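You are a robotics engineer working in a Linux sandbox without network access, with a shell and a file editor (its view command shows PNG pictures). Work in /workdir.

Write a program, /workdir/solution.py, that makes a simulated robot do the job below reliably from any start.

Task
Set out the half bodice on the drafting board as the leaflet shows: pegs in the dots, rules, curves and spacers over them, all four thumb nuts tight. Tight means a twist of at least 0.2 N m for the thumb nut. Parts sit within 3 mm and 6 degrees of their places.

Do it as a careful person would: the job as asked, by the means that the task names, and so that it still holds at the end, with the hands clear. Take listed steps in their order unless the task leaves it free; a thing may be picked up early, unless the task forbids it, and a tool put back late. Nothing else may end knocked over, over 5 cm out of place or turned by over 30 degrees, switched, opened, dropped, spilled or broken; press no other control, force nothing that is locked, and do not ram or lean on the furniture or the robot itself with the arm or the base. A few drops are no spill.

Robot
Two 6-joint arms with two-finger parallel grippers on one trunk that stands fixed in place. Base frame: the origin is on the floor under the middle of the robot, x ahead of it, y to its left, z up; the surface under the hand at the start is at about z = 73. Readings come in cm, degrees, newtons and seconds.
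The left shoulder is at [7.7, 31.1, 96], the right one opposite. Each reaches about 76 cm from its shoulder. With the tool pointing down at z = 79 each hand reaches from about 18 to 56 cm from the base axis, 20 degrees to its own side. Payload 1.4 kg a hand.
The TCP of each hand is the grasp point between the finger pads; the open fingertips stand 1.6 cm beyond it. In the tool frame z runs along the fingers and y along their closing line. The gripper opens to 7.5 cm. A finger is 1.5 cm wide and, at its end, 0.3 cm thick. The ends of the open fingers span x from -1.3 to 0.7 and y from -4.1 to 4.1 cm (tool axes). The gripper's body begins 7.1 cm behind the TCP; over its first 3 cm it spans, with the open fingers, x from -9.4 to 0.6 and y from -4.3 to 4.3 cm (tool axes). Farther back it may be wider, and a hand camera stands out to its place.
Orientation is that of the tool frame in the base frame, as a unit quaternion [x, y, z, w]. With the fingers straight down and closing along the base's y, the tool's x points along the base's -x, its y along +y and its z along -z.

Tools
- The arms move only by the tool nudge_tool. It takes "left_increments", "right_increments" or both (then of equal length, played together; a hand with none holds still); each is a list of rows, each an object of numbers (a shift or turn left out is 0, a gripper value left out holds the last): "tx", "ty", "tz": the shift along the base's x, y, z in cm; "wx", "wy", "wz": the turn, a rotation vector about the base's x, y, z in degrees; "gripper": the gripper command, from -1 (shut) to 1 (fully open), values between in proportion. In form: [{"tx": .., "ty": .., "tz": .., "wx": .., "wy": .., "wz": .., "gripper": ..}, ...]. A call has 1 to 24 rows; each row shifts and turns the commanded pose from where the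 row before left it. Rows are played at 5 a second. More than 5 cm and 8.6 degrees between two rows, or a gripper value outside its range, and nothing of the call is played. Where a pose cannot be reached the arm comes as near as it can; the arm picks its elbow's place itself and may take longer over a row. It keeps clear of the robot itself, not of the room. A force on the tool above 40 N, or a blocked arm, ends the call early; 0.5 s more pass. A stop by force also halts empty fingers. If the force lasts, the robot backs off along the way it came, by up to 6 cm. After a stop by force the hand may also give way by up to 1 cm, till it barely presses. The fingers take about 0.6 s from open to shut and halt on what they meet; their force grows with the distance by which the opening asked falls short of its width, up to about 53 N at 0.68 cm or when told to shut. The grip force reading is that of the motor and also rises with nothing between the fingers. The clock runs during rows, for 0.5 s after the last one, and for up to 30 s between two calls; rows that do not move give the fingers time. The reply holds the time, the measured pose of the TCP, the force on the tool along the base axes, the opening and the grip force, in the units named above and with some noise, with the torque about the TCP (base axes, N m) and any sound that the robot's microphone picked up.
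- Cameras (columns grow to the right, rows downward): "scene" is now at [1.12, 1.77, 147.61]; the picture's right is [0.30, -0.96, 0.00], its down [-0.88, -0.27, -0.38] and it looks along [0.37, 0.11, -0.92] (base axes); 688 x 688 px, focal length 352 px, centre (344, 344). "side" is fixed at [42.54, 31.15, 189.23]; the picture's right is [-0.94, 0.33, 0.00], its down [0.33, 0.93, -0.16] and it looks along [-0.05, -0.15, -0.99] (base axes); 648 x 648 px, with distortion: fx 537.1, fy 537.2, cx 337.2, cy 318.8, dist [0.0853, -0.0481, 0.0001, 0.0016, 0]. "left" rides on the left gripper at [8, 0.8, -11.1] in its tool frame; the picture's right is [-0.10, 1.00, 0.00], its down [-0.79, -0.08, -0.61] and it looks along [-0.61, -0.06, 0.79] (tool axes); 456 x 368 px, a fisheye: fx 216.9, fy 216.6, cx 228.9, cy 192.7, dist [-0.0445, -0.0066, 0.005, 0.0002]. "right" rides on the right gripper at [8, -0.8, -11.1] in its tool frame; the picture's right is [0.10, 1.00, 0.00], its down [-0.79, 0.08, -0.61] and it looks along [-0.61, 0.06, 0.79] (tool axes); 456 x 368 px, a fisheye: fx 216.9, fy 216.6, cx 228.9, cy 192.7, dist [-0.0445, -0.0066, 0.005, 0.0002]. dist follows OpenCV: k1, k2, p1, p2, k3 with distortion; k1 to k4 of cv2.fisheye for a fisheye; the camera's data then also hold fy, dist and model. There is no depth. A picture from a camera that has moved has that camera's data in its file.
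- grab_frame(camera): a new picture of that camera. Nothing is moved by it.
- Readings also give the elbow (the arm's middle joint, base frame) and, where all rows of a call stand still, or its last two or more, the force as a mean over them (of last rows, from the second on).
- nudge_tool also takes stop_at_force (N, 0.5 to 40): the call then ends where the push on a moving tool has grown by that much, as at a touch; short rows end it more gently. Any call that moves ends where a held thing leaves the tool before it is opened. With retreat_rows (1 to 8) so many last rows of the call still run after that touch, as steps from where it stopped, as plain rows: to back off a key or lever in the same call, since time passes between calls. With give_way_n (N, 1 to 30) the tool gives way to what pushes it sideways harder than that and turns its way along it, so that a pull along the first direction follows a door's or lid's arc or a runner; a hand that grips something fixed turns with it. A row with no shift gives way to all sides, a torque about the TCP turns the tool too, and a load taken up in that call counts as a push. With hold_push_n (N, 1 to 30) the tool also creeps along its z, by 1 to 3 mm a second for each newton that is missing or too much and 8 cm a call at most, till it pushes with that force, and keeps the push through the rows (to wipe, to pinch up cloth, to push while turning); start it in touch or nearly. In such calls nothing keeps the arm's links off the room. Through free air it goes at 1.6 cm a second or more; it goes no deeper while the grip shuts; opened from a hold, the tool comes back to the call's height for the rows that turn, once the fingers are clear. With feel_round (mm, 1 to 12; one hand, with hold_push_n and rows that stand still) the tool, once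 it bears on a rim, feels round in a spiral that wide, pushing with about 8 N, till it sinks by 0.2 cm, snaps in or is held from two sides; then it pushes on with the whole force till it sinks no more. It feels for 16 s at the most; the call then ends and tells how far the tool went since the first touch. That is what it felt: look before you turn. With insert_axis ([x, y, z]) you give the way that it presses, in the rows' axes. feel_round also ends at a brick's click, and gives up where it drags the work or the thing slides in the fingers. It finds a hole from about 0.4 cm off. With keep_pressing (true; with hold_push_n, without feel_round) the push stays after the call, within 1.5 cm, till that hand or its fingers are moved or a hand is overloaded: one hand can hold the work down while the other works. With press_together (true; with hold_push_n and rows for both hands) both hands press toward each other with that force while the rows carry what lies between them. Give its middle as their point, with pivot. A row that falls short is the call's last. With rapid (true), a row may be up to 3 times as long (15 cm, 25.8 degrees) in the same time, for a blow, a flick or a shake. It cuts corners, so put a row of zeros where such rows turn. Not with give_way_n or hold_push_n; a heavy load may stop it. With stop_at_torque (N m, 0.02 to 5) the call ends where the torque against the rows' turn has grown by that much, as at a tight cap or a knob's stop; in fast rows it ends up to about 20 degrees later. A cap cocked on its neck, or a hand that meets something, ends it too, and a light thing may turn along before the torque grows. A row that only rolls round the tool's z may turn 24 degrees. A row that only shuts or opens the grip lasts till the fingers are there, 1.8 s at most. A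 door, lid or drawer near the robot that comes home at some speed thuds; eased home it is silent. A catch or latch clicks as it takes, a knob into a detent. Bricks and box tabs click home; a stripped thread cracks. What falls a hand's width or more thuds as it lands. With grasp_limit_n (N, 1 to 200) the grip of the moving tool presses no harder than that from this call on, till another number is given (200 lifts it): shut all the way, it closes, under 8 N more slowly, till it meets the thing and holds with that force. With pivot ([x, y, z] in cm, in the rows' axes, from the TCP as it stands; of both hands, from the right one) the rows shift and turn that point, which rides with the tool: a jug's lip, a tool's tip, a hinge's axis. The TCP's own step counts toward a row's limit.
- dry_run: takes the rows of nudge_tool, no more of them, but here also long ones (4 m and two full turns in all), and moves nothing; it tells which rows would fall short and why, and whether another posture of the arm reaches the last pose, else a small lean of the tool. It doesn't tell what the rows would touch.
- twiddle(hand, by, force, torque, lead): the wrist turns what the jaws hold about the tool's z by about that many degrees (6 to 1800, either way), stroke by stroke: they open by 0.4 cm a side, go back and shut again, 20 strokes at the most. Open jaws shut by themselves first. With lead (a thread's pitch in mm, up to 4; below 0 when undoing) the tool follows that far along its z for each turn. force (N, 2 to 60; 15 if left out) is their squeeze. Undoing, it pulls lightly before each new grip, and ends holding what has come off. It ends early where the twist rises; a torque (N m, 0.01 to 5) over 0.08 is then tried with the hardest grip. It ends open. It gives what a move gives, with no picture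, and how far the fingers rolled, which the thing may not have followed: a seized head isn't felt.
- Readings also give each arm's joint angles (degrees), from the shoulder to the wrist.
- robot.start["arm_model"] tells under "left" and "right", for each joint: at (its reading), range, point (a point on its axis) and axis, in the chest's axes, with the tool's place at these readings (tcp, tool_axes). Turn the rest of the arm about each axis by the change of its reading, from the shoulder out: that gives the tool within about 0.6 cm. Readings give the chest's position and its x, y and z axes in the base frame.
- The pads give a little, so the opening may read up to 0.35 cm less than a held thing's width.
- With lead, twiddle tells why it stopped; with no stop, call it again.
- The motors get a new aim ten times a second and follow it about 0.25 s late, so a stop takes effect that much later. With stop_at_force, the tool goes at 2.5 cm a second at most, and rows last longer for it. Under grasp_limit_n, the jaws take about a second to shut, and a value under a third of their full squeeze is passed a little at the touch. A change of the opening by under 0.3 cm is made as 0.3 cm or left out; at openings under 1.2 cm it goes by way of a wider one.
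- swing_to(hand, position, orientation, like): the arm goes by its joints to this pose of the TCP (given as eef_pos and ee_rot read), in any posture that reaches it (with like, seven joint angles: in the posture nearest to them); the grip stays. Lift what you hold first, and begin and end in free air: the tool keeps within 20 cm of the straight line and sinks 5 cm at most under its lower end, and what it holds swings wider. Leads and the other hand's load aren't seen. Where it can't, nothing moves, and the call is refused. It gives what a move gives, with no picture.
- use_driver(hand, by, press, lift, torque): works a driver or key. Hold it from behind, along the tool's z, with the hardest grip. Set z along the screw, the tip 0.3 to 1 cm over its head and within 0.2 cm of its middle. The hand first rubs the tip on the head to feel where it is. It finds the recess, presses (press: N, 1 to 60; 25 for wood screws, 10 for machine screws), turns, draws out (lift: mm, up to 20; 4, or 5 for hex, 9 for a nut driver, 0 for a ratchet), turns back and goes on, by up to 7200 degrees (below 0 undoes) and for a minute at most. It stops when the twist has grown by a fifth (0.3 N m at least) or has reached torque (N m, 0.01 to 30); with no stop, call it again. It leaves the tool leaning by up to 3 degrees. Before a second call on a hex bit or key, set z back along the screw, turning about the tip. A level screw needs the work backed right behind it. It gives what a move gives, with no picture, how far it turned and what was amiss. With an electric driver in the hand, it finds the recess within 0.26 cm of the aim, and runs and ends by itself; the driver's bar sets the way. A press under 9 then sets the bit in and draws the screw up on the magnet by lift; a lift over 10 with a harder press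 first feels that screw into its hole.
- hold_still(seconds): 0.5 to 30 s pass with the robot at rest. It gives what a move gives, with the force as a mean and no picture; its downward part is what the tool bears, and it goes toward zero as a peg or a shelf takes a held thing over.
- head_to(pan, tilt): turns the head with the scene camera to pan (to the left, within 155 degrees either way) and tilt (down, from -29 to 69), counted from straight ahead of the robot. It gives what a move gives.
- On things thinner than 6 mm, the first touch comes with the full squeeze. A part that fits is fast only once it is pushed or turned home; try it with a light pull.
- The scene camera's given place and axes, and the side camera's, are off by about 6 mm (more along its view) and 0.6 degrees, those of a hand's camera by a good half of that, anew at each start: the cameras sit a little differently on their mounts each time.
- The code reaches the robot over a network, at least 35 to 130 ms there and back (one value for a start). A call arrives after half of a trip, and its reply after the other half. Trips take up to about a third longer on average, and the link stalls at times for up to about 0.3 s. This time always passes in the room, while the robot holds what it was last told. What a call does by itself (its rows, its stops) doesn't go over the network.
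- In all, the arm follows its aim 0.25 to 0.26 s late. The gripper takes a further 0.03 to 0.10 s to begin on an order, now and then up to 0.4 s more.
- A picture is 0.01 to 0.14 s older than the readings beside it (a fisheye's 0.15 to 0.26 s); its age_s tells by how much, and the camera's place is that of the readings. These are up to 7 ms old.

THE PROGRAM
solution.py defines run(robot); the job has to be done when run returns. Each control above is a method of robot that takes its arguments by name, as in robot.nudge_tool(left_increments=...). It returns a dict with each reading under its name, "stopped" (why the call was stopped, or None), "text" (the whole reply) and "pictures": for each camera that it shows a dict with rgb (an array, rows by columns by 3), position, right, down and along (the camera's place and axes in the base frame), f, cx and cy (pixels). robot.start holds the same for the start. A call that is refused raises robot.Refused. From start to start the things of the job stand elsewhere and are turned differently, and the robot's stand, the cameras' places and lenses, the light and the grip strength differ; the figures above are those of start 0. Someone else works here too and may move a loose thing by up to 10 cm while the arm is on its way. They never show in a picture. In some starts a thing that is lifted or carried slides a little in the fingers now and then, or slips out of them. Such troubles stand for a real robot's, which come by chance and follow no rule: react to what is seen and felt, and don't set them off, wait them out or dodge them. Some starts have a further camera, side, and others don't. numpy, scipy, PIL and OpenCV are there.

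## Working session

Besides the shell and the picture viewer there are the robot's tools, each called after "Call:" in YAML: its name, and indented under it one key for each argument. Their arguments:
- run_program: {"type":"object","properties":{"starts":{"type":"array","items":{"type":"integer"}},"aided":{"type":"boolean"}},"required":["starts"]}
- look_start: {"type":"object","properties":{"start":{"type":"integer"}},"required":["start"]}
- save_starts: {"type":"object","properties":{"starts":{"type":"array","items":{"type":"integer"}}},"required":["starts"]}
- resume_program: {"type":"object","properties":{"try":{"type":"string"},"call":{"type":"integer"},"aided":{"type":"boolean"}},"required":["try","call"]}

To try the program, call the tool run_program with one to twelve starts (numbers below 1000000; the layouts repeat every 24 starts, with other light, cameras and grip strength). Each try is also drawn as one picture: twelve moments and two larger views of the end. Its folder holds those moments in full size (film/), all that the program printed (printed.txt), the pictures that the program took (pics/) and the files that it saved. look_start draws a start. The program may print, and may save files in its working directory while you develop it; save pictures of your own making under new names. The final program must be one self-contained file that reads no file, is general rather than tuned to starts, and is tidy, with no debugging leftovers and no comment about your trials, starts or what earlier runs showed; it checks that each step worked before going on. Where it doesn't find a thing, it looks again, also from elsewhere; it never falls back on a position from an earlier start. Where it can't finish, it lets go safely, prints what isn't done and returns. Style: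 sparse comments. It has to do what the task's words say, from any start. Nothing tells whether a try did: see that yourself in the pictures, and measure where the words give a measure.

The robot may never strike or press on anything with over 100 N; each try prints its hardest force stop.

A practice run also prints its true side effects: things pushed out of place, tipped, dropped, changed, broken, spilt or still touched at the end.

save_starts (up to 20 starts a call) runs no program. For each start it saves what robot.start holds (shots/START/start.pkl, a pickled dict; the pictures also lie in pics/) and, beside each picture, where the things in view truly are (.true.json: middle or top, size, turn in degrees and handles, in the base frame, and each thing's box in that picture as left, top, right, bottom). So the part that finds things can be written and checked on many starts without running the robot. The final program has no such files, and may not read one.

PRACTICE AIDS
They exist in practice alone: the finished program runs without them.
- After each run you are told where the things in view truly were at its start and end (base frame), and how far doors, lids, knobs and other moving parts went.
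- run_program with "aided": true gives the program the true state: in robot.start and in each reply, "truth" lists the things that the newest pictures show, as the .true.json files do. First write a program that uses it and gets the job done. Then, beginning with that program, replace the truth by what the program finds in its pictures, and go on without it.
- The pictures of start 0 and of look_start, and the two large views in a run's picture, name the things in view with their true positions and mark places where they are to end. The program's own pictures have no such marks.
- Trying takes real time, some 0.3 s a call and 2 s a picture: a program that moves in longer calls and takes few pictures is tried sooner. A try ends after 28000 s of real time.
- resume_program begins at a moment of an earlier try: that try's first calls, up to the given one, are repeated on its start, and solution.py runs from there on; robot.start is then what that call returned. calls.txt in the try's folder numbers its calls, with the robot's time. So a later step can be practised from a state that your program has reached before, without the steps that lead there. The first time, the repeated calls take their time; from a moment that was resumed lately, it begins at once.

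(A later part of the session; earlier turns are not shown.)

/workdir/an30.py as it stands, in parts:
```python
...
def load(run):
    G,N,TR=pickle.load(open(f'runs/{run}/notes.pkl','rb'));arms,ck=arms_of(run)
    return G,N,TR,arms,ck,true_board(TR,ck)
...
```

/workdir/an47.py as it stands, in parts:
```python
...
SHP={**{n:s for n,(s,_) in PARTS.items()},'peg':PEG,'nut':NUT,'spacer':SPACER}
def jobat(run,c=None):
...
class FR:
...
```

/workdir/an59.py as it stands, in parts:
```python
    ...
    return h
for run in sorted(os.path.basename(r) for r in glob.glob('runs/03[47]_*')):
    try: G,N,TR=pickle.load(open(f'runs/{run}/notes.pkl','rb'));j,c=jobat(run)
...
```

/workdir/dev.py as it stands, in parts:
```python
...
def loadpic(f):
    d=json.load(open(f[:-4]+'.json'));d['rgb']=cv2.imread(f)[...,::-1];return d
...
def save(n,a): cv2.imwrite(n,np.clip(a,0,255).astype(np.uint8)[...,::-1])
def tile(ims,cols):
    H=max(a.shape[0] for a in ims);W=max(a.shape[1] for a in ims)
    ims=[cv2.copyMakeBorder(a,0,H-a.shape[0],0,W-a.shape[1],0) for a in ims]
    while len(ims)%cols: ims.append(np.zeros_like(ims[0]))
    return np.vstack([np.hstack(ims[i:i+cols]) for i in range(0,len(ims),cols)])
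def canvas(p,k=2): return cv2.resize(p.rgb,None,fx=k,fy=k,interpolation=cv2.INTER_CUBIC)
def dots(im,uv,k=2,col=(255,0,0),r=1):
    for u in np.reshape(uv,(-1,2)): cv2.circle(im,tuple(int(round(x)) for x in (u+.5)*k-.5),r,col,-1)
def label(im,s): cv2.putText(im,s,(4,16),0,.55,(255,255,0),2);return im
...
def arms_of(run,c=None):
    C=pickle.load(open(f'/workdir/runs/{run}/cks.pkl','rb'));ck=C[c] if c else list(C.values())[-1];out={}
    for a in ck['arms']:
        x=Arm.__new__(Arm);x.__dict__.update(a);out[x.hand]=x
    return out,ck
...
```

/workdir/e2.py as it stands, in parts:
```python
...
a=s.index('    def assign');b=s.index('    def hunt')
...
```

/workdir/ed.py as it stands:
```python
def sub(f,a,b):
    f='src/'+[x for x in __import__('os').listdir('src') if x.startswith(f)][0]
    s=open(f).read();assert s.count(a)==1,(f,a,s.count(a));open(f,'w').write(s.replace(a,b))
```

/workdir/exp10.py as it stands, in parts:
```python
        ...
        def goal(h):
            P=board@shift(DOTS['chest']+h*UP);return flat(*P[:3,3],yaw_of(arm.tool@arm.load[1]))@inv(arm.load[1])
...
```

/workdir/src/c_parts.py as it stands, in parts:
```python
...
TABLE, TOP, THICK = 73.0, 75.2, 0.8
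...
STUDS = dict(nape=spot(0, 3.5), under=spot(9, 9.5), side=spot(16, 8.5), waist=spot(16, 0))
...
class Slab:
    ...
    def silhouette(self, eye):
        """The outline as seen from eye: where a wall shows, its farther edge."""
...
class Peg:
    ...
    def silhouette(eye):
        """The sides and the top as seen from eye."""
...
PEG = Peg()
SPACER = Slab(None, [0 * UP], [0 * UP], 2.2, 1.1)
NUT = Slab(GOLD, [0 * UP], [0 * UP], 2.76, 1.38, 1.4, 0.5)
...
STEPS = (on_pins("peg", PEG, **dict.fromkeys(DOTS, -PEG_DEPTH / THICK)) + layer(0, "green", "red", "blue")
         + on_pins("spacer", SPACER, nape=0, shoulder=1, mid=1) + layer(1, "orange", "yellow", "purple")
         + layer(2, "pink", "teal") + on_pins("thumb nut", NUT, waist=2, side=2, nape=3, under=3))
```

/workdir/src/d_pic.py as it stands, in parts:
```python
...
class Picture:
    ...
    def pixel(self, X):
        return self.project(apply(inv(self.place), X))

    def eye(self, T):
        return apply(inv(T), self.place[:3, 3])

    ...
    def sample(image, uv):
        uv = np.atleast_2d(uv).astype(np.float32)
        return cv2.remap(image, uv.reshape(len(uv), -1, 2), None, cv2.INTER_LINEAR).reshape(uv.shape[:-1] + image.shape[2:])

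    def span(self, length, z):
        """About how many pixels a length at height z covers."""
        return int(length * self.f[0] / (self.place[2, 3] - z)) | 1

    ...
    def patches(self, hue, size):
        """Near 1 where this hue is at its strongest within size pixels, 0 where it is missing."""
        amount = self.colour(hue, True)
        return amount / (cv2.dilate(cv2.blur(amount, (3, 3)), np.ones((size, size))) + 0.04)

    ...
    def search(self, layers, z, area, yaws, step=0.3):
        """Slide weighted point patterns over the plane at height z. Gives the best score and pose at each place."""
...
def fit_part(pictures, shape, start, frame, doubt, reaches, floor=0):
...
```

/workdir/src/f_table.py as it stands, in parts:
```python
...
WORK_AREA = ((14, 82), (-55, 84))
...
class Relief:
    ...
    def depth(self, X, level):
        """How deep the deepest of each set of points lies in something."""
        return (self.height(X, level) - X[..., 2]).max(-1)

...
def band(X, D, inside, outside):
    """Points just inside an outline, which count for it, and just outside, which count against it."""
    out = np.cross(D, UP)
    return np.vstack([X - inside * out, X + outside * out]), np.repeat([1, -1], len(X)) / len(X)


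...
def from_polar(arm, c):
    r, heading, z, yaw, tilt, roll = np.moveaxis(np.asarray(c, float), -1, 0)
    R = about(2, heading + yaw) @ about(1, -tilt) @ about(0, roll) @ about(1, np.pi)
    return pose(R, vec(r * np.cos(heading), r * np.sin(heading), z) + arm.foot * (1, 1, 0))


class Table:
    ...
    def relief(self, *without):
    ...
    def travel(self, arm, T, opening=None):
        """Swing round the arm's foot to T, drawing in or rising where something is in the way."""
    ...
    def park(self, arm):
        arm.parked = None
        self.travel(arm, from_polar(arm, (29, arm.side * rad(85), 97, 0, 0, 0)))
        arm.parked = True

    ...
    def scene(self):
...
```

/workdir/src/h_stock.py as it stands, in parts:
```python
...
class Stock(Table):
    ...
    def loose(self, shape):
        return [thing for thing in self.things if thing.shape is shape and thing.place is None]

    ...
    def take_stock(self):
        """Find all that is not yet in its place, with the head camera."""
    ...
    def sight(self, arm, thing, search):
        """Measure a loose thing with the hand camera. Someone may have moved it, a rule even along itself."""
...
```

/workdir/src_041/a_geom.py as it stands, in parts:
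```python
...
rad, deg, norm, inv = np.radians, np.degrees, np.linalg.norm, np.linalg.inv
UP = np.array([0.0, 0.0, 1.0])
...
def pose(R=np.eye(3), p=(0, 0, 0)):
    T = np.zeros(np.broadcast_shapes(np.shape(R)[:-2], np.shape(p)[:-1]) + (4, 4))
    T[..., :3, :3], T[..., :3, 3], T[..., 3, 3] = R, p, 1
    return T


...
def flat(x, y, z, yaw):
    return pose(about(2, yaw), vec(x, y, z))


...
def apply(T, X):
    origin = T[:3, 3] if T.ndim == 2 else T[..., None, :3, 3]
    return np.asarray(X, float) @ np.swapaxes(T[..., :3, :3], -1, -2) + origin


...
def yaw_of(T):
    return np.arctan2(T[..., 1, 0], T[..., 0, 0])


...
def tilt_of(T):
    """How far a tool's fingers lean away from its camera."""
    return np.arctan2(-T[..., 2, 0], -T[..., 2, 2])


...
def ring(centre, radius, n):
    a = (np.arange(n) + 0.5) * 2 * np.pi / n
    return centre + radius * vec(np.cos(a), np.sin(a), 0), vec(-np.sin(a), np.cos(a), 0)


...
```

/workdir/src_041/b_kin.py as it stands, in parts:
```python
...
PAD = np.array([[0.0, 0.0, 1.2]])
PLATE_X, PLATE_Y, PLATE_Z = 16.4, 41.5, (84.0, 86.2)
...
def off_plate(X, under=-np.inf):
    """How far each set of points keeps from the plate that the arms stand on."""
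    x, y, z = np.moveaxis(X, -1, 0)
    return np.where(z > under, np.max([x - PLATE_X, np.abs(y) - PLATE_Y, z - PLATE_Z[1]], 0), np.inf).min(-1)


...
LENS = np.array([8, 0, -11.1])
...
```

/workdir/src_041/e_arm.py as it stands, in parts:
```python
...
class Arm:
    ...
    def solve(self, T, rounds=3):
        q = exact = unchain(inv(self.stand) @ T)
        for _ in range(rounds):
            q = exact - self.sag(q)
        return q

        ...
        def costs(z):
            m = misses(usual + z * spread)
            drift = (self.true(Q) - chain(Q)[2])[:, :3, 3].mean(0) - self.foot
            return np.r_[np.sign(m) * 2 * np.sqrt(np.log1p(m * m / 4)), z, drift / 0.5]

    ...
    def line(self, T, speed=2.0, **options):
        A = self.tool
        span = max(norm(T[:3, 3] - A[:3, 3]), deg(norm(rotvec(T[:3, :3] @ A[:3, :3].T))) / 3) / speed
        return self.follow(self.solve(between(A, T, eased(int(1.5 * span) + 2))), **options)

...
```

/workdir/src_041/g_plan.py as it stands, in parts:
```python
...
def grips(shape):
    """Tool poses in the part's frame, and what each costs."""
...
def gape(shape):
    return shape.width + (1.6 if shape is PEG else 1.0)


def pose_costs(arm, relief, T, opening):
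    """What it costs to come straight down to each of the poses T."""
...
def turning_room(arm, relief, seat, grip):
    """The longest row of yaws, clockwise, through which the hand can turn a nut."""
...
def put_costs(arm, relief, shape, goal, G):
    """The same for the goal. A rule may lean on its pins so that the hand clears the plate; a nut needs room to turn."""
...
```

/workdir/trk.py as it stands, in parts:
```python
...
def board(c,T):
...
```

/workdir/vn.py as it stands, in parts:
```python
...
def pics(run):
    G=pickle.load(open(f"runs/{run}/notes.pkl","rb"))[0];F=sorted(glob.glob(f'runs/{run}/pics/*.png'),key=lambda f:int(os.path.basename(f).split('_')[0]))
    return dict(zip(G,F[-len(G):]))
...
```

```bash
cd /workdir && cp -r src src_042 && cat > e3.py <<'E'
from ed import sub
sub('b','''def grid(*axes):''','''def behind_plate(eye, X):
    """Which points that plate hides from eye."""
    hidden = False
    for z in PLATE_Z:
        t = (z - eye[..., 2]) / (X[..., 2] - eye[..., 2] + 1e-9)
        x, y = (eye[..., k] + t * (X[..., k] - eye[..., k]) for k in (0, 1))
        hidden = hidden | (t > 0) & (t < 1) & (x < PLATE_X + 0.2) & (np.abs(y) < PLATE_Y)
    return hidden


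def grid(*axes):''')
sub('d','''        return self.sample(self.open, self.pixel(X)) > 0

    def hide_hull''','''        return (self.sample(self.open, self.pixel(X)) > 0) & ~behind_plate(self.place[:3, 3], X)

    def hide_hull''')
sub('f','''        room = off_plate(np.concatenate([roots, body], -2))
''','''        tight += 15.0 * behind_plate(apply(T, [LENS]), apply(T, PAD) + ring(0, 1.5, 12)[0]).mean(-1)
        room = off_plate(np.concatenate([roots, body], -2))
''')
sub('f','''"""What it costs to have the hand at each of the poses T; infinite where it would touch something."""''','''"""What it costs to have the hand, and its camera, at each of the poses T; infinite where it would touch something."""''')
sub('g','''        rooms = [turning_room(arm, relief, goal, grip) for grip in G]
        ends = np.array([flat(*goal[:3, 3], yaws[max(len(yaws) // 2 - 6, 0)] if len(yaws) else 0) for yaws in rooms])
        strokes = np.array([40 / len(yaws) if len(yaws) > 6 else np.inf for yaws in rooms])
        return strokes + (deg(tilt_of(G)) / 8) ** 2 + pose_costs(arm, relief, ends @ G, gape(NUT)), ends
''','''        costs, ends = np.full(len(G), np.inf), np.tile(goal, (len(G), 1, 1))
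        for j, grip in enumerate(G):
            yaws = turning_room(arm, relief, goal, grip)
            if len(yaws) > 6:
                k = np.arange(len(yaws) - 6)
                turned = flat(*goal[:3, 3], yaws[k])
                each = pose_costs(arm, relief, turned @ grip, gape(NUT)) + 0.3 * np.abs(k - max(len(yaws) // 2 - 6, 0))
                costs[j], ends[j] = each.min() + 40 / len(yaws), turned[each.argmin()]
        return costs + (deg(tilt_of(G)) / 8) ** 2, ends
''')
sub('i','return sunk > 0.35 and','return sunk > 0.25 and')
sub('f','''    def park(self, arm):
        arm.parked = None
        self.travel(arm, from_polar(arm, (29, arm.side * rad(85), 97, 0, 0, 0)))
''','''    def park(self, arm):
        """Take an arm out of the head camera's way. A load stays over the table."""
        arm.parked = None
        aside = (29, arm.side * rad(85), 97) if arm.load is None else (32, rad(25) * (arm.side > 0), 90)
        self.travel(arm, from_polar(arm, (*aside, 0, 0, 0)))
''')
E
python3 e3.py && cat dev.py | head -30 && cat > an61.py <<'E'
# planned under-nut seat per layout
from an47 import *
import time
for run in sorted(os.path.basename(r) for r in glob.glob('runs/03[47]_*')):
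    try: C=pickle.load(open(f'runs/{run}/cks.pkl','rb'))
    except Exception: continue
    ks=[k for k,v in C.items() if sum(t['place'] is not None for t in v['things'])==19]
    if not ks: continue
    j,c=jobat(run,ks[0]);place=STEPS[19];th=j.loose(NUT)[0];G,own=grips(NUT);rel=j.relief(th);s='';t0=time.time()
    for arm in j.arms:
        cs,ends=put_costs(arm,rel,NUT,j.board@place.pose,G);k=np.argmin(cs+own);T=ends[k]@G[k]
        yaws=turning_room(arm,rel,j.board@place.pose,G[k])
        if np.isfinite(cs[k]): s+=' | %s cost %.1f tilt %d yaw %d of %d..%d hid %.2f spin %d'%(arm.hand,cs[k]+own[k],round(deg(tilt_of(G[k]))),deg(yaw_of(ends[k])),deg(yaws[0]),deg(yaws[-1]),behind_plate(apply(T,[LENS]),apply(T,PAD)+ring(0,1.5,12)[0]).mean(),deg(arm.solve(T)[5]))
    print(run[1:].replace('_start','/'),'x %.1f'%apply(j.board,STUDS['under'])[0],s,'%.1f'%(time.time()-t0))
E
python3 an61.py
```

```text
import pickle,json,glob,time,types,os,sys
exec(''.join(open(f).read() for f in sorted(glob.glob('/workdir/src/*.py'))))
np.set_printoptions(precision=2,suppress=True,linewidth=200)
def loadpic(f):
    d=json.load(open(f[:-4]+'.json'));d['rgb']=cv2.imread(f)[...,::-1];return d
def truth(st):
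    T={}
    for f in glob.glob(f'/workdir/shots/{st%24}/pics/*.true.json'):
        for t in json.load(open(f))['things']:T[t['name'],tuple(t['centre'])]=t
    return list(T.values())
def startof(st): return pickle.load(open(f'/workdir/shots/{st}/start.pkl','rb'))
def save(n,a): cv2.imwrite(n,np.clip(a,0,255).astype(np.uint8)[...,::-1])
def tile(ims,cols):
    H=max(a.shape[0] for a in ims);W=max(a.shape[1] for a in ims)
    ims=[cv2.copyMakeBorder(a,0,H-a.shape[0],0,W-a.shape[1],0) for a in ims]
    while len(ims)%cols: ims.append(np.zeros_like(ims[0]))
    return np.vstack([np.hstack(ims[i:i+cols]) for i in range(0,len(ims),cols)])
def canvas(p,k=2): return cv2.resize(p.rgb,None,fx=k,fy=k,interpolation=cv2.INTER_CUBIC)
def dots(im,uv,k=2,col=(255,0,0),r=1):
    for u in np.reshape(uv,(-1,2)): cv2.circle(im,tuple(int(round(x)) for x in (u+.5)*k-.5),r,col,-1)
def label(im,s): cv2.putText(im,s,(4,16),0,.55,(255,255,0),2);return im
def ortho(p,x0,x1,y0,y1,z,res,T=np.eye(4)):
    uv=p.pixel(apply(T,vec(np.arange(x1,x0,-res)[:,None],np.arange(y1,y0,-res),z))).astype(np.float32)
    return cv2.remap(p.rgb,uv,None,cv2.INTER_CUBIC)
def arms_of(run,c=None):
    C=pickle.load(open(f'/workdir/runs/{run}/cks.pkl','rb'));ck=C[c] if c else list(C.values())[-1];out={}
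    for a in ck['arms']:
        x=Arm.__new__(Arm);x.__dict__.update(a);out[x.hand]=x
    return out,ck
def handpic(f,arms):
34/48 x 19.5  | left cost 11.0 tilt -20 yaw 27 of 42..-42 hid 0.00 spin -49 | right cost 22.4 tilt 0 yaw 13 of 13..-16 hid 1.00 spin 52 0.1
34/49 x 25.1  | left cost 1.7 tilt 0 yaw -4 of 45..-109 hid 0.00 spin -44 | right cost 1.6 tilt 0 yaw 65 of 110..-39 hid 0.00 spin -4 0.1
34/51 x 20.8  | left cost 5.4 tilt -10 yaw 27 of 47..-52 hid 0.00 spin -62 | right cost 7.8 tilt -10 yaw 15 of 30..-29 hid 0.00 spin 50 0.1
34/52 x 25.3  | left cost 1.5 tilt 0 yaw -2 of 52..-112 hid 0.00 spin -37 | right cost 1.8 tilt 0 yaw 63 of 108..-36 hid 0.00 spin 0 0.1
34/53 x 21.4  | left cost 3.7 tilt 0 yaw 39 of 49..-45 hid 0.00 spin -76 | right cost 5.0 tilt 0 yaw 40 of 45..-29 hid 0.00 spin 30 0.1
34/55 x 21.7  | left cost 2.7 tilt 0 yaw 31 of 56..-58 hid 0.00 spin -55 | right cost 23.6 tilt 28 yaw 152 of 157..102 hid 0.00 spin -85 0.1
34/56 x 19.6  | left cost 11.0 tilt -20 yaw 27 of 42..-42 hid 0.00 spin -54 | right cost 21.8 tilt 0 yaw 13 of 13..-16 hid 1.00 spin 58 0.1
34/57 x 25.2  | left cost 1.5 tilt 0 yaw -1 of 53..-111 hid 0.00 spin -36 | right cost 1.7 tilt 0 yaw 64 of 109..-35 hid 0.00 spin 7 0.1
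34/59 x 24.0  | left cost 1.7 tilt 0 yaw 10 of 65..-99 hid 0.00 spin -39 | right cost 4.8 tilt 10 yaw 99 of 169..-30 hid 0.00 spin -25 0.1
34/60 x 21.1  | left cost 5.1 tilt -10 yaw 24 of 54..-60 hid 0.00 spin -53 | right cost 6.2 tilt 0 yaw 41 of 41..-28 hid 0.00 spin 28 0.1
34/67 x 21.3  | left cost 3.8 tilt 0 yaw 39 of 44..-45 hid 0.00 spin -73 | right cost 5.8 tilt 0 yaw 41 of 46..-28 hid 0.00 spin 29 0.1
37/72 x 19.7  | left cost 10.7 tilt -20 yaw 28 of 48..-46 hid 0.00 spin -49 | right cost 21.7 tilt 0 yaw 13 of 18..-16 hid 1.00 spin 52 0.1
37/74 x 24.2  | left cost 1.6 tilt 0 yaw 6 of 61..-103 hid 0.00 spin -37 | right cost 4.5 tilt 10 yaw 98 of 168..-31 hid 0.00 spin -30 0.1
37/75 x 20.7  | left cost 5.5 tilt -10 yaw 27 of 47..-47 hid 0.00 spin -62 | right cost 7.8 tilt -10 yaw 15 of 30..-29 hid 0.00 spin 50 0.1
37/78 x 25.7  | left cost 1.5 tilt 0 yaw 1 of 56..-113 hid 0.00 spin -36 | right cost 2.3 tilt 0 yaw 69 of 114..-35 hid 0.00 spin -5 0.1
37/85 x 24.0  | left cost 1.6 tilt 0 yaw 13 of 73..-101 hid 0.00 spin -31 | right cost 13.2 tilt 20 yaw 105 of 135..70 hid 0.00 spin -32 0.1
37/86 x 22.4  | left cost 1.8 tilt 0 yaw 11 of 56..-88 hid 0.00 spin -44 | right cost 4.3 tilt 10 yaw 84 of 119..-30 hid 0.00 spin -11 0.1
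37/87 x 19.1  | left cost 12.5 tilt -20 yaw 33 of 38..-41 hid 0.00 spin -67 | right cost 19.5 tilt -20 yaw 6 of 6..-28 hid 0.33 spin 52 0.1
37/88 x 19.3  | left cost 11.3 tilt -20 yaw 27 of 37..-42 hid 0.00 spin -66 | right cost 12.1 tilt -20 yaw 28 of 38..-31 hid 0.00 spin 29 0.1
37/93 x 21.7  | left cost 2.8 tilt 0 yaw 32 of 57..-57 hid 0.00 spin -40 | right cost 31.0 tilt 35 yaw 129 of 134..99 hid 0.00 spin -53 0.1
37/94 x 26.0  | left cost 1.5 tilt 0 yaw -3 of 56..-118 hid 0.00 spin -38 | right cost 2.7 tilt 0 yaw 69 of 114..-35 hid 0.00 spin -3 0.1
37/95 x 20.0  | left cost 10.5 tilt -10 yaw 39 of 39..-35 hid 0.17 spin -75 | right cost 11.5 tilt -10 yaw 30 of 35..-29 hid 0.33 spin 33 0.1
```

```bash
cd /workdir && grep -nE "purple" runs/037_start75/notes.txt | cut -c1-150 | head -24; echo; grep -nE "TROUBLE|tighten" runs/037_start{72,87,88,94}/notes.txt | cut -c1-170; grep -B8 -A3 "STOP.*40" runs/037_start86/notes.txt | cut -c1-200
```

```text
9:c125 t275 w248 stock [('green', array([ 38.91, -14.05,  73.  ])), ('red', array([31.67, 50.85, 73.  ])), ('blue', array([39.16, 41.81, 73.  ])), ('o
286:c529 t918 w1119 stock [('orange', array([44.04, 48.23, 73.  ])), ('yellow', array([35.21, 45.8 , 73.  ])), ('purple', None), ('pink', None), ('tea
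450:c764 t1224 w1492 stock [('orange', array([25.04, 51.24, 73.  ])), ('yellow', array([35.2 , 45.88, 73.  ])), ('purple', None), ('pink', None), ('te
591:c1011 t1573 w1751 PLAN the purple part right relay 7.96 tilt 0.00 [-20.  51.  88.  45.   1.  17.] [44. 49. 85. 49.  0. 40.]
592:c1014 t1577 w1753 sight #1014 purple 0.32 37 moved [-1.11  1.6 ] 2.95
593:c1014 t1577 w1753 sight #1014 purple 0.32 38 moved [-21.1   20.08] -15.99
594:c1014 t1577 w1753 sight #1014 purple 0.36 41 moved [ 0.47 -0.44] 3.60
595:c1014 t1577 w1753 TROUBLE the purple is not where it was
598:c1017 t1584 w1757 stock [('purple', None), ('pink', None), ('teal', array([ 38.36, -24.38,  73.  ])), ('nut', array([52.82,  5.71, 73.  ])), ('nut
599:c1038 t1628 w1776 PLAN the purple part right relay 7.96 tilt 0.00 [-20.  51.  87.  45.   1.  17.] [44. 49. 85. 49.  0. 40.]
600:c1041 t1632 w1778 sight #1041 purple 0.28 34 moved [-2.57 -0.05] -0.09
601:c1041 t1632 w1778 sight #1041 purple 0.29 28 moved [15.12 -2.34] 21.27
602:c1041 t1632 w1778 sight #1041 purple 0.20 24 moved [-18.39  16.87] -14.18
603:c1041 t1632 w1778 sight #1041 purple 0.30 36 moved [-2.51 -0.04] -0.01
604:c1041 t1632 w1778 TROUBLE the purple is not where it was
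607:c1044 t1639 w1782 stock [('purple', None), ('pink', None), ('teal', array([ 38.36, -24.38,  73.  ])), ('nut', array([52.83,  5.71, 73.  ])), ('nut
608:c1065 t1682 w1802 PLAN the purple part right relay 7.97 tilt 0.00 [-20.  47.  96.  41.   1.  29.] [44. 49. 85. 49.  0. 40.]
609:c1068 t1687 w1804 sight #1068 purple 0.40 37 moved [ 16.63 -12.57] 17.12
610:c1068 t1687 w1804 sight #1068 purple 0.14 17 moved [-13.1   20.65] -16.66
611:c1068 t1687 w1804 sight #1068 purple 0.19 22 moved [ 0.42 -0.11] 1.35
612:c1068 t1687 w1804 TROUBLE the purple is not where it was
615:c1071 t1694 w1808 stock [('purple', None), ('pink', None), ('teal', array([ 38.36, -24.38,  73.  ])), ('nut', array([52.83,  5.71, 73.  ])), ('nut
616:c1092 t1737 w1827 PLAN the purple part right relay 7.96 tilt 0.00 [-20.  51.  88.  45.   1.  18.] [44. 49. 85. 49.  0. 40.]
617:c1095 t1741 w1829 sight #1095 purple 0.41 46 moved [2.72 0.07] 5.34

runs/037_start72/notes.txt:510:c882 t1598 w2350 tighten [0.17, 0.37, 0.34, 0.35, 0.23, 0.18, 0.11, 0.2, 0.25, 0.35, 0.45, 0.48, 0.57, 0.62]
runs/037_start72/notes.txt:613:c1003 t1905 w3511 tighten [0.08, 0.12, 0.22, 0.37, 0.45, 0.61, 0.71]
runs/037_start72/notes.txt:669:c1094 t2141 w4212 tighten [-0.07, 0.1, 0.17, 0.31, 0.4, 0.47, 0.51, 0.48, 0.5, 0.57, 0.6]
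runs/037_start72/notes.txt:772:c1235 t2499 w5361 TROUBLE the nut does not get tight
runs/037_start72/notes.txt:810:c1283 t2649 w5951 tighten [0.2, 0.31, 0.38, 0.38, 0.44, 0.44, 0.54, 0.54]
runs/037_start87/notes.txt:489:c855 t1597 w2386 tighten [0.0, 0.24, 0.54, 0.76]
runs/037_start87/notes.txt:615:c1031 t1984 w3723 tighten [0.06, 0.1, 0.24, 0.33, 0.48, 0.47, 0.49, 0.57, 0.6]
runs/037_start87/notes.txt:670:c1128 t2234 w4410 tighten [0.3, 0.3, 0.14, 0.17, 0.29, 0.41, 0.47, 0.47, 0.54, 0.6]
runs/037_start87/notes.txt:811:c1303 t2659 w5947 TROUBLE the nut does not get tight
runs/037_start87/notes.txt:839:c1345 t2773 w6383 tighten [0.13, 0.17, 0.22, 0.29, 0.28, 0.36, 0.38, 0.48, 0.45, 0.5, 0.58, 0.61]
runs/037_start88/notes.txt:243:c470 t839 w1003 TROUBLE the spacer is not where it was
runs/037_start88/notes.txt:251:c484 t872 w1030 TROUBLE the spacer is not where it was
runs/037_start88/notes.txt:508:c864 t1629 w2336 tighten [0.08, 0.29, 0.33, 0.27, 0.19, 0.13, 0.16, 0.26, 0.32, 0.45, 0.54, 0.54]
runs/037_start88/notes.txt:583:c955 t1836 w2857 tighten [0.4, 0.45, 0.51, 0.57]
runs/037_start88/notes.txt:638:c1038 t2060 w3405 tighten [0.2, 0.38, 0.45, 0.48, 0.53, 0.54]
runs/037_start88/notes.txt:773:c1210 t2462 w4725 TROUBLE the nut does not get tight
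runs/037_start88/notes.txt:793:c1247 t2544 w4997 tighten [0.1, 0.13, 0.1, 0.18, 0.27, 0.32, 0.37, 0.38, 0.45, 0.45, 0.49, 0.5, 0.56, 0.59]
runs/037_start94/notes.txt:225:c425 t736 w865 TROUBLE the fingers did not close on the spacer
runs/037_start94/notes.txt:548:c940 t1694 w2583 tighten [-0.17, 0.16, 0.39, 0.34, 0.25, 0.19, 0.16, 0.09, -0.02, 0.16, 0.28, 0.42, 0.53, 0.59]
runs/037_start94/notes.txt:597:c1003 t1873 w3284 tighten [0.25, 0.44, 0.46, 0.58, 0.6]
runs/037_start94/notes.txt:661:c1118 t2135 w4011 tighten [0.05, 0.15, 0.09, 0.06, 0.19, 0.29, 0.4, 0.44, 0.48, 0.57, 0.57]
runs/037_start94/notes.txt:723:c1224 t2381 w4600 tighten [0.4, 0.46, 0.47, 0.51, 0.57]
c464 t807 w950 aim step [ 0.01  0.07 -0.  ] miss 0.23 over 0.37
c465 t809 w954 dip 0.53 0.53 [1.67 0.58] [-1.7, 0.2, 2.7]
c466 t810 w958 down 1.70 [-0.13  0.02] [ 0.08  0.16 -0.04] [1.6, -1.4, 2.3]
c467 t812 w962 down 0.55 [ 0.05 -0.04] [ 0.1  -0.26 -0.04] [0.2, -0.4, 4.6]
c468 t813 w966 down -0.06 [1.13 0.01] [ 0.13 -0.76 -0.04] [-3.4, -1.6, 13.7]
c469 t813 w967 TRUTH spacer [([58.3, 36.2, 73.4], -85.0, 0), ([60.2, -11.8, 73.4], -26.0, 0)]
c470 t819 w986 rocked 4 -0.08 [0.66 0.46]
c471 t820 w991 down -0.09 [ 1.01 -0.01] [ 0.05 -0.71 -0.04] [-10.3, -1.4, 13.7]
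c472 t821 w994 STOP stopped in row 2 (left hand): the force on the tool passed its limit at 40 N (the readings are from after the stop); the commanded pose is now the measured one
c472 t821 w994 SHORT 0 4 ["left joints allow a turn about the tool's z of: [120.0, -130.0]", 'stops so far: 1, the hardest at 40 N', 'stopped in row 2 (left hand): the force on the tool passed its lim
c476 t825 w999 confirm #476 spacer 0.45 19 True [ 0.02  0.71 -0.21] [ 0.04 -0.15 -0.  ]
c476 t825 w999 TRUTH spacer [([58.3, 36.2, 73.4], -85.0, 0), ([60.2, -11.8, 73.4], -26.0, 0)]
```

```bash
cd /workdir && cat > an62.py <<'E'
# redo sight fits with the current code: an62.py run nums
from an47 import *
run=sys.argv[1];G,N,TR=pickle.load(open(f'runs/{run}/notes.pkl','rb'));P=pics(run);ims=[]
for n in map(int,sys.argv[2:]):
    p=Picture(loadpic(P[n]));im=canvas(p,2);im*=230/np.percentile(im,98)
    for tag,m,place,op,nm,T in N:
        if m==n and tag=='sight':
            p.place=place;p.open=cv2.imdecode(op,0);sh=SHP[nm]
            doubt=(rad(0.2),rad(0.2),1e-4 if sh.round else 0.04,0.4,0.4,{NUT:0.2,SPACER:0.1}.get(sh,0.03))
            T2,s,c=fit_part([p],sh,T,flat(*apply(T,sh.middle),yaw_of(T)),doubt,(6,4,2.5,1.5),T[2,3]-.1);print(n,nm,T[:3,3],'%.2f'%s,c,[t['centre'] for t in TR.get(n,[]) if nm in t['name']])
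    dots(im,p.pixel(apply(T2,sh.silhouette(p.eye(T2))[0])),2,(255,0,0),1);ims.append(label(im,str(n))[60:560,150:760])
save('v/%s.png'%os.environ.get('O','a'),tile(ims,2))
E
python3 an62.py 037_start75 1014 1041; sed -n '236,252p' runs/037_start88/notes.txt | cut -c1-150; sed -n '218,225p' runs/037_start94/notes.txt | cut -c1-150; O=b python3 an62.py 037_start88 470 484; python3 -c "
import cv2,numpy as np
cv2.imwrite('v/a.png',np.vstack([cv2.imread('v/a.png'),cv2.imread('v/b.png')]))"
```

```text
1014 purple [ 41.88 -41.31  73.  ] 0.41 45 [[22.1, -26.0, 73.4]]
1014 purple [ 39.88 -39.46  73.  ] 0.31 37 [[22.1, -26.0, 73.4]]
1014 purple [ 42.04 -41.51  73.  ] 0.38 42 [[22.1, -26.0, 73.4]]
1041 purple [ 41.83 -41.47  73.  ] 0.28 34 [[22.1, -26.0, 73.4]]
1041 purple [ 43.6 -41.7  73. ] 0.29 28 [[22.1, -26.0, 73.4]]
1041 purple [ 40.25 -39.78  73.  ] 0.24 29 [[22.1, -26.0, 73.4]]
1041 purple [ 41.84 -41.47  73.  ] 0.29 35 [[22.1, -26.0, 73.4]]
c458 t813 w978 down -0.07 [ 1.8  -0.43] [-0.03 -0.32 -0.04] [-3.2, 0.4, 10.7]
c462 t817 w987 confirm #462 spacer 0.68 40 True [ 0.23  2.31 -1.35] [-0.26  0.15 -0.  ]
c462 t817 w987 TRUTH spacer [([56.3, -1.7, 73.4], -174.0, 0), ([56.2, 3.0, 73.4], -1.0, 0)]
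c462 t817 w987 CHECKPOINT
c462 t817 w987 PLAN the spacer at the shoulder point right seat 5.83 tilt 35.00 [33. 64. 64. 22. 18. 28.] [70. 58. 67. 19. -6. -8.]
c468 t836 w1000 sight #468 spacer 0.93 56 moved [ 0.69 -4.23] 0.00
c470 t839 w1003 sight #470 spacer 0.00 0 moved [0. 0.] 0.00
c470 t839 w1003 TROUBLE the spacer is not where it was
c470 t839 w1003 CHECKPOINT
c475 t853 w1012 follow [(np.float64(0.9808612440191388), 205)] [np.float64(0.008322666164925158)]
c475 t853 w1015 stock [('orange', array([36.38, 56.53, 73.  ])), ('yellow', array([35.38, 41.06, 73.  ])), ('purple', array([ 23.58, -36.4 ,  73.  ]))
c475 t853 w1015 PLAN the spacer at the shoulder point right seat 5.38 tilt 28.00 [29. 48. 94. 11.  4.  8.] [71. 66. 50. 36. -5. -8.]
c479 t866 w1023 sight #479 spacer 0.91 48 moved [ 0.01 -1.07] 0.00
c481 t869 w1027 sight #481 spacer 1.00 10 moved [-0.24  0.15] 0.00
c484 t872 w1030 sight #484 spacer 0.00 0 moved [0. 0.] 0.00
c484 t872 w1030 TROUBLE the spacer is not where it was
c484 t872 w1030 CHECKPOINT
c415 t717 w848 TRUTH blue [([49.8, 8.6, 75.6], -94.0, 0)]
c415 t717 w848 CHECKPOINT
c415 t717 w848 PLAN the spacer at the nape point left seat 3.90 tilt 28.00 [15. 64. 61. 25. -3. -6.] [  5.  24. 131.  -5.  -2.  -3.]
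c419 t727 w858 sight #419 spacer 0.78 46 moved [-0.9   1.63] -0.00
c421 t730 w860 sight #421 spacer 0.78 46 moved [0.63 0.01] 0.00
c422 t732 w862 land [0.4  1.53 1.93]
c425 t736 w865 grip spacer over -0.15 off [-0.5   1.2  -0.12] width 0.00
c425 t736 w865 TROUBLE the fingers did not close on the spacer
470 spacer [55.98 -2.84 73.  ] 0.00 0 [[49.1, -6.8, 73.4], [56.2, 3.0, 73.4]]
484 spacer [48.64 -7.55 73.  ] 0.00 0 [[49.1, -6.8, 73.4], [56.2, 3.0, 73.4]]
```

View /workdir/v/a.png

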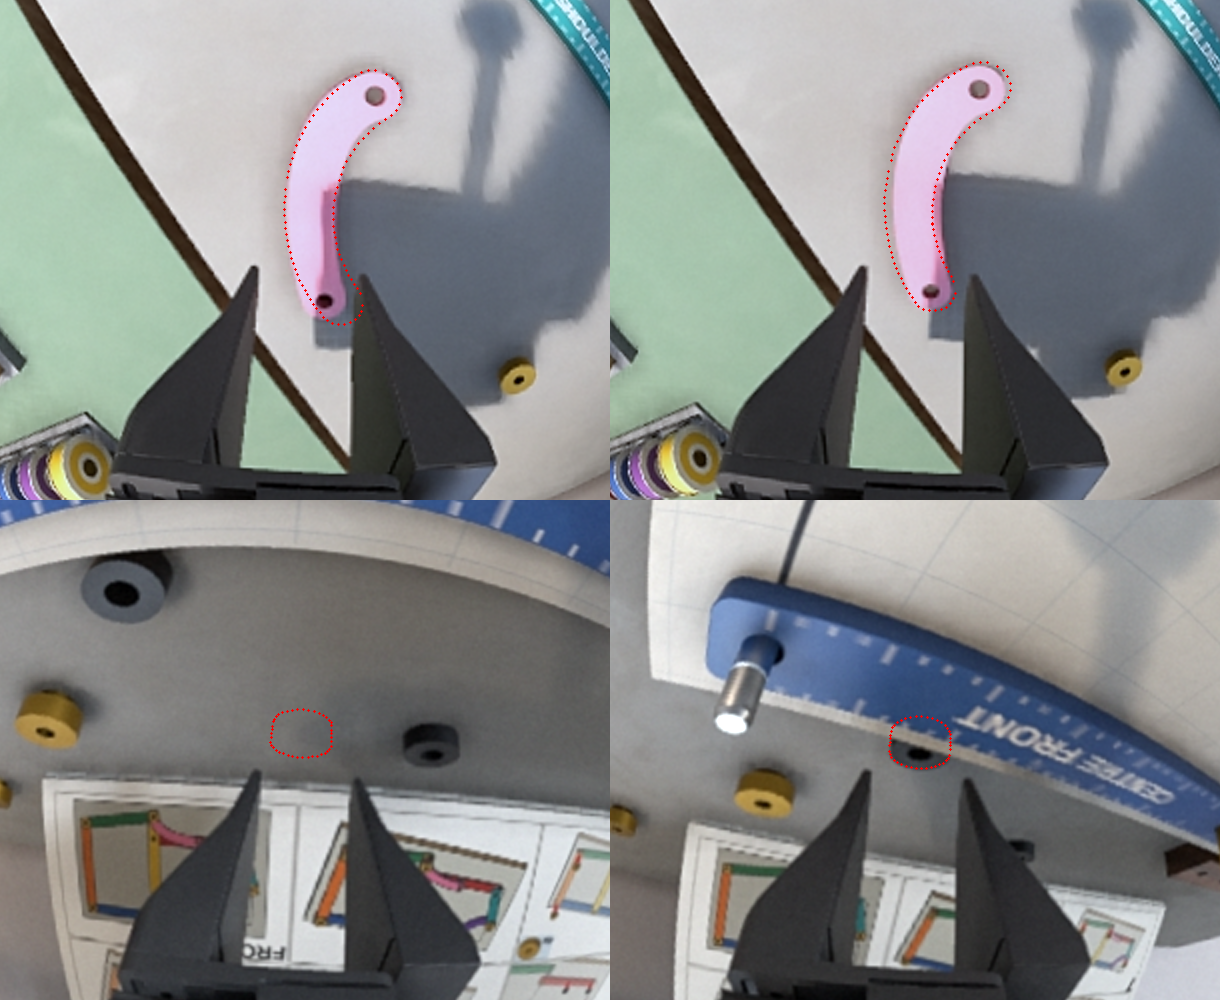

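```bash
cd /workdir && cat > e3.py <<'E'
from ed import sub
sub('f','''    def crowding(self, T, opening):''','''    def screens(self, T):
        """Whether something stands between the pads at T and the hand camera a little higher up."""
        t = np.linspace(0.1, 0.8, 8)[:, None]
        return self.depth(apply(T, PAD + t * (LENS - PAD)) + 2 * t * UP, -1) > 0

    def crowding(self, T, opening):''')
sub('f','''        tight += 15.0 * behind_plate(''','''        tight += 4.0 * self.screens(T) + 15.0 * behind_plate(''')
sub('i','''            arm.line(T, rest=3)
            self.sight(arm, thing, False)
''','''            arm.line(T, rest=3)
            if not self.relief(thing).screens(start @ leg.grip):
                self.sight(arm, thing, False)
''')
E
python3 e3.py; cat > an63.py <<'E'
# take_stock offline on all head pictures of a run pattern
from an47 import *
from multiprocessing import Pool
def one(run):
    try: C=pickle.load(open(f'runs/{run}/cks.pkl','rb'));G,N,TR=pickle.load(open(f'runs/{run}/notes.pkl','rb'));P=pics(run)
    except Exception: return ''
    out=run
    S=[k for k in P if 'scene' in P[k] and k>20 and k<1200]
    for k in S[:1]+S[1:][::max(1,len(S)//3)]:
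        c=max(x for x in C if x<=k);j,_=jobat(run,c);j.robot=FR(P[k]);j.park_all=lambda:0
        if all(t.place is not None for t in j.things): continue
        j.take_stock();out+=' | %d'%k
        for t in j.things:
            if t.place is None and t.shape is not PEG:
                tr=[x['centre'] for x in TR.get(k,[]) if t.name in x['name']]
                if t.pose is None: out+=' NO-'+t.name
                elif tr and not t.shape.round and min(norm(t.pose[:2,3]-x[:2]) for x in tr)>2.5: out+=' BAD-%s'%t.name
    return out
if __name__=='__main__':
    with Pool(4) as p:
        for s in p.imap(one,sorted(os.path.basename(r) for r in glob.glob(f'runs/{sys.argv[1]}'))): print(s,flush=True)
E
nproc; time python3 an63.py '037_*'
```

```text
2
037_start72 | 120 BAD-blue
037_start74 | 127 BAD-purple | 238 BAD-purple | 385 BAD-purple | 848
037_start75 | 125 NO-purple NO-pink | 529 NO-purple NO-pink | 1017 NO-purple NO-pink | 1071 NO-purple NO-pink
037_start78 | 108
037_start85 | 115 | 1097
037_start86 | 141
037_start87 | 111
037_start88 | 117 | 475 | 489
037_start92 | 121
037_start93 | 119 | 567 | 1104 | 1163
037_start94 | 116 | 430
037_start95 | 118
real	0m33.213s
user	1m2.985s
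sys	0m1.652s
```

```bash
cd /workdir && cat > an64.py <<'E'
from an47 import *
ims=[]
for a in sys.argv[1:]:
    run,k=a.split(':');k=int(k);C=pickle.load(open(f'runs/{run}/cks.pkl','rb'));G,N,TR=pickle.load(open(f'runs/{run}/notes.pkl','rb'));P=pics(run)
    j,_=jobat(run,max(x for x in C if x<=k));j.robot=FR(P[k]);j.park_all=lambda:0;j.take_stock();p=j.scene()
    im=canvas(p,2)
    for t in j.things:
        if t.pose is not None and t.place is None and t.shape is not PEG: dots(im,p.pixel(apply(t.pose,t.shape.outline[::2])),2,(255,0,0),1)
    print(a,[(t.name,t.pose is not None and t.pose[:2,3]) for t in j.things[:8]],[(t['name'][:6],t['centre']) for t in TR[k] if 'curve' in t['name'] or 'blue' in t['name']])
    ims.append(im[380:1000,150:1300])
save('v/a.png',tile(ims,1))
E
python3 an64.py 037_start75:125 037_start74:127
```

```text
037_start75:125 [('green', array([ 38.91, -14.05])), ('red', array([31.67, 50.85])), ('blue', array([39.16, 41.81])), ('orange', array([41.38, 59.65])), ('yellow', array([35.22, 46.06])), ('purple', False), ('pink', False), ('teal', array([ 38.36, -24.38]))] [('blue c', [39.0, 41.9, 73.4]), ('purple', [22.1, -26.0, 73.4]), ('pink a', [42.3, -40.2, 73.4])]
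037_start74:127 [('green', array([ 33.11, -11.55])), ('red', array([33.57, 59.53])), ('blue', array([41.22, 44.59])), ('orange', array([38.92, 66.07])), ('yellow', array([33.63, 49.25])), ('purple', array([ 28.21, -27.36])), ('pink', array([ 44.01, -23.81])), ('teal', array([ 55.47, -22.95]))] [('blue c', [41.5, 45.5, 73.4]), ('purple', [29.9, -25.5, 73.4]), ('pink a', [43.4, -22.1, 73.4])]
```

View /workdir/v/a.png

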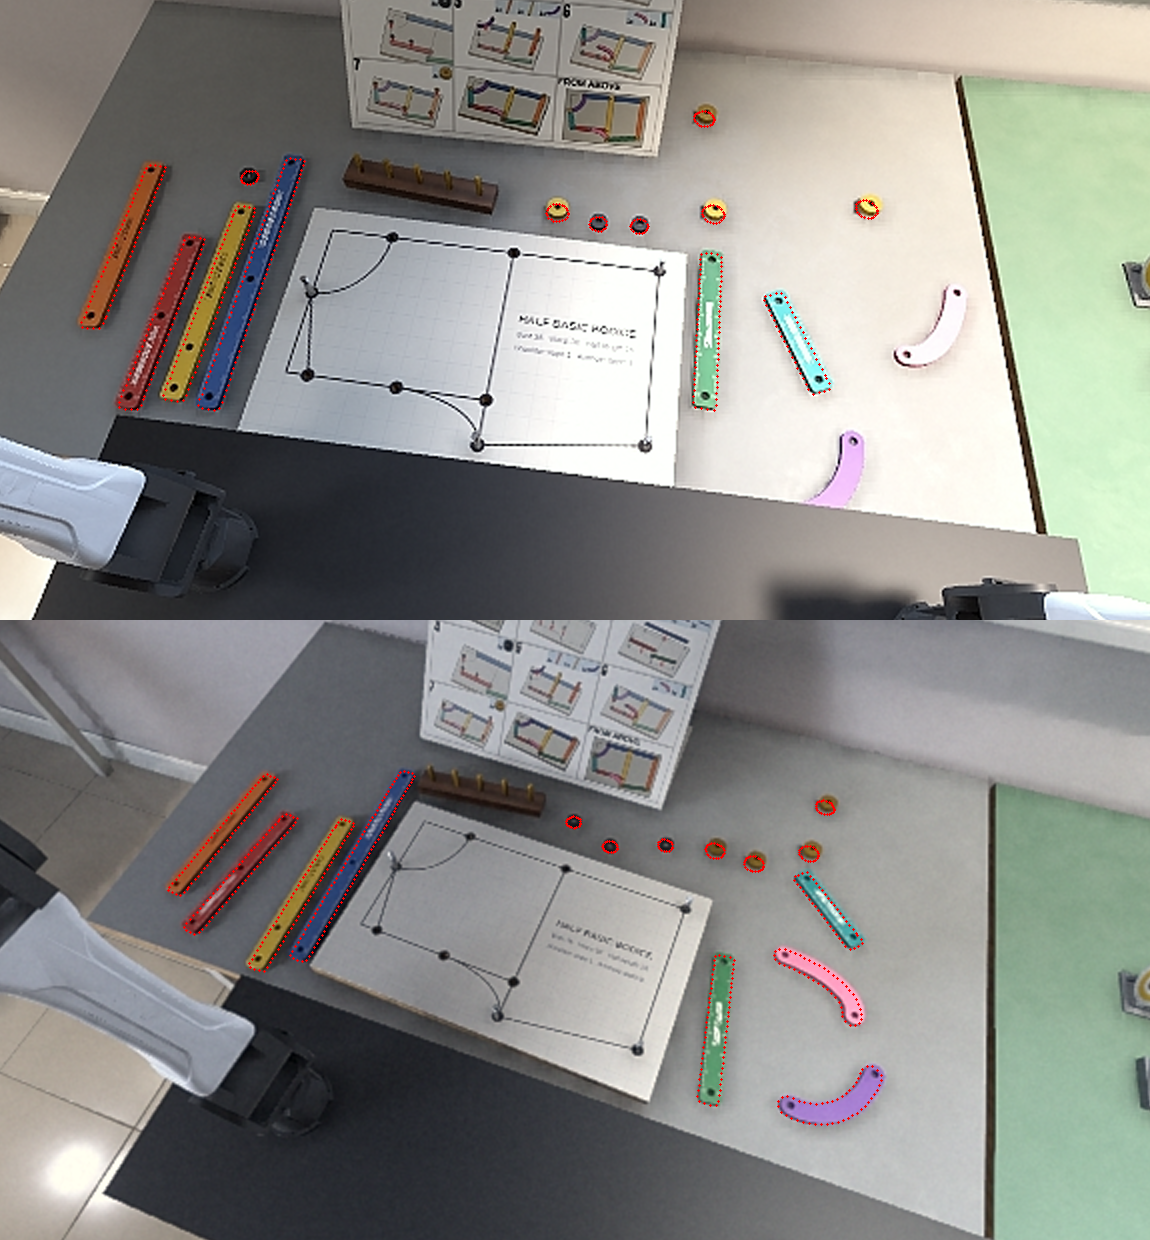

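```bash
cd /workdir && sed -n '617,700p' runs/037_start75/notes.txt | grep -E "PLAN|sight|stock|TROUBLE|grip|confirm|held|dip" | cut -c1-170 | head -40; cat > an65.py <<'E'
from an47 import *
run='037_start75';k=125;C=pickle.load(open(f'runs/{run}/cks.pkl','rb'));P=pics(run)
j,_=jobat(run,max(x for x in C if x<=k));j.robot=FR(P[k]);j.park_all=lambda:0;p=j.scene()
for n in('purple','pink'):
    sh=SHP[n];X,w=band(sh.outline,sh.ways,.45,.7)
    L=[(np.minimum(p.patches(sh.hue,p.span(5,TABLE))/.6,1)-.5,X,w)]
    print(n,[(round(float(s),2),T[:2,3]) for s,T in p.search(L,TABLE+.56,WORK_AREA,rad(np.arange(0,360,3)))[:4]])
for X in((42.3,-42,73.8),(24,-28.5,73.8),(45,-35,73)):
    u,v=p.pixel(np.array(X)).astype(int);print(loadpic(P[k])['rgb'][v,u],p.rgb[v,u])
E
python3 an65.py
```

```text
c1095 t1741 w1829 sight #1095 purple 0.41 46 moved [2.72 0.07] 5.34
c1095 t1741 w1829 sight #1095 purple 0.26 31 moved [-1.11 -0.3 ] 0.90
c1095 t1741 w1829 TROUBLE the purple is not where it was
c1098 t1748 w1833 stock [('purple', None), ('pink', None), ('teal', array([ 38.36, -24.38,  73.  ])), ('nut', array([52.82,  5.71, 73.  ])), ('nut', array([ 71.1 , -12.83
c1119 t1792 w1852 PLAN the purple part right relay 11.03 tilt 20.00 [ -6.  37. 127.  40.  -5.  19.] [ 35.  55.  80.  60. -16.  57.]
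c1122 t1795 w1854 sight #1122 purple 0.94 113 moved [-1.79 -2.39] 3.01
c1122 t1795 w1854 sight #1122 purple 0.93 111 moved [-1.8  -2.37] 2.98
c1124 t1798 w1855 sight #1124 purple 0.94 113 moved [ 0.84 -0.25] 0.15
c1124 t1798 w1855 sight #1124 purple 0.94 113 moved [ 0.84 -0.25] 0.15
c1128 t1804 w1858 grip purple over 0.09 off [ 3.74 -0.91  1.17] width 2.37
c1132 t1811 w1863 held #1132 purple 0.56 53 [0] moved [-0.98 -0.03 -0.13] [-0.06 -0.77 -1.24]
c1138 t1821 w1879 PLAN the purple part left seat 1.27 tilt 0.00 [-51.  46.  91.  45.   1. -13.] [ -8.  37. 105.  39.  -0.  30.]
c1144 t1842 w1887 sight #1144 purple 0.99 104 moved [-1.47  0.01] -1.55
c1144 t1842 w1887 sight #1144 purple 0.98 103 moved [-1.43 -0.02] -1.52
c1146 t1844 w1889 sight #1146 purple 0.94 90 moved [ 0.17 -0.55] -0.11
c1146 t1844 w1889 sight #1146 purple 0.40 38 moved [-17.46  23.1 ] -22.53
c1146 t1844 w1889 sight #1146 purple 0.95 91 moved [ 0.17 -0.55] -0.09
c1151 t1851 w1910 grip purple over -0.04 off [ 0.4  -0.02  0.31] width 2.34
c1155 t1858 w1917 held #1155 purple 0.65 45 [0] moved [-0.4  -0.01 -0.16] [-0.02  0.66 -0.06]
c1158 t1861 w1919 held #1158 purple 0.70 48 [0] moved [-0.18  0.17 -0.14] [-0.    1.08 -0.41]
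c1162 t1866 w1924 held #1162 purple 0.68 47 [0] moved [-0.29  0.23 -0.14] [ 0.    0.78 -0.34]
c1164 t1869 w1930 dip 0.66 0.65 [ 1.26  0.17  1.92 -0.62] [-3.1, 0.6, 1.6]
c1176 t1887 w1994 confirm #1176 purple 0.92 88 True [ 0.24 -0.27 -1.76] [ 0.63  0.21 -0.31]
c1199 t1927 w2012 PLAN the pink part right seat 1.53 tilt 10.00 [-19.  42. 104.  28.   3.  20.] [66. 59. 60. 54. -1.  1.]
c1202 t1931 w2014 sight #1202 pink 0.16 14 moved [32.27 -9.57] 23.42
c1202 t1931 w2014 sight #1202 pink 0.59 69 moved [2.8  2.12] 4.09
c1204 t1933 w2015 sight #1204 pink 0.79 92 moved [ 0.7  -0.26] -0.15
c1204 t1933 w2015 sight #1204 pink 0.18 12 moved [23.56  0.57] 29.19
c1204 t1933 w2015 sight #1204 pink 0.17 13 moved [ 42.35 -16.4 ] 25.93
c1204 t1933 w2015 sight #1204 pink 0.78 91 moved [ 0.8  -0.31] -0.09
c1207 t1936 w2017 sight #1207 pink 0.82 94 moved [0.45 0.02] 0.12
c1207 t1936 w2017 sight #1207 pink 0.15 10 moved [23.48 -0.26] 29.25
c1207 t1936 w2017 sight #1207 pink 0.82 93 moved [0.45 0.03] 0.12
c1212 t1944 w2021 grip pink over 0.06 off [ 1.19 -0.57  0.76] width 2.34
c1217 t1954 w2029 held #1217 pink 0.94 74 [0] moved [ 0.58  0.14 -0.24] [0.03 0.02 0.15]
c1220 t1957 w2032 held #1220 pink 0.95 74 [0] moved [ 0.55  0.14 -0.28] [0.05 0.   0.11]
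c1233 t1977 w2081 held #1233 pink 0.93 74 [1] moved [ 0.46  0.12 -0.28] [-0.1  -3.61 -0.59]
c1236 t1980 w2085 held #1236 pink 0.90 72 [0] moved [-0.04 -0.01 -0.04] [-0.03  0.01  0.  ]
c1249 t1999 w2147 held #1249 pink 0.90 72 [0] moved [-0.05 -0.07 -0.07] [-0.09 -1.77 -0.19]
c1252 t2002 w2152 held #1252 pink 0.95 76 [0] moved [-0.11 -0.04 -0.04] [-0.12 -1.89 -0.14]
purple [(0.41, array([ 21.5, -27.1])), (0.33, array([ 25.7, -28.9])), (0.26, array([ 26.9, -31.3])), (0.25, array([ 20.9, -29.8]))]
pink [(0.22, array([ 41.3, -40.6])), (0.22, array([ 20. , -25.6])), (0.21, array([ 21.5, -27.7])), (0.21, array([ 18.2, -44.5]))]
[255 248 255] [254.92 252.72 253.62]
[251 208 255] [250.92 211.96 253.62]
[244 233 227] [243.93 237.43 225.77]
```

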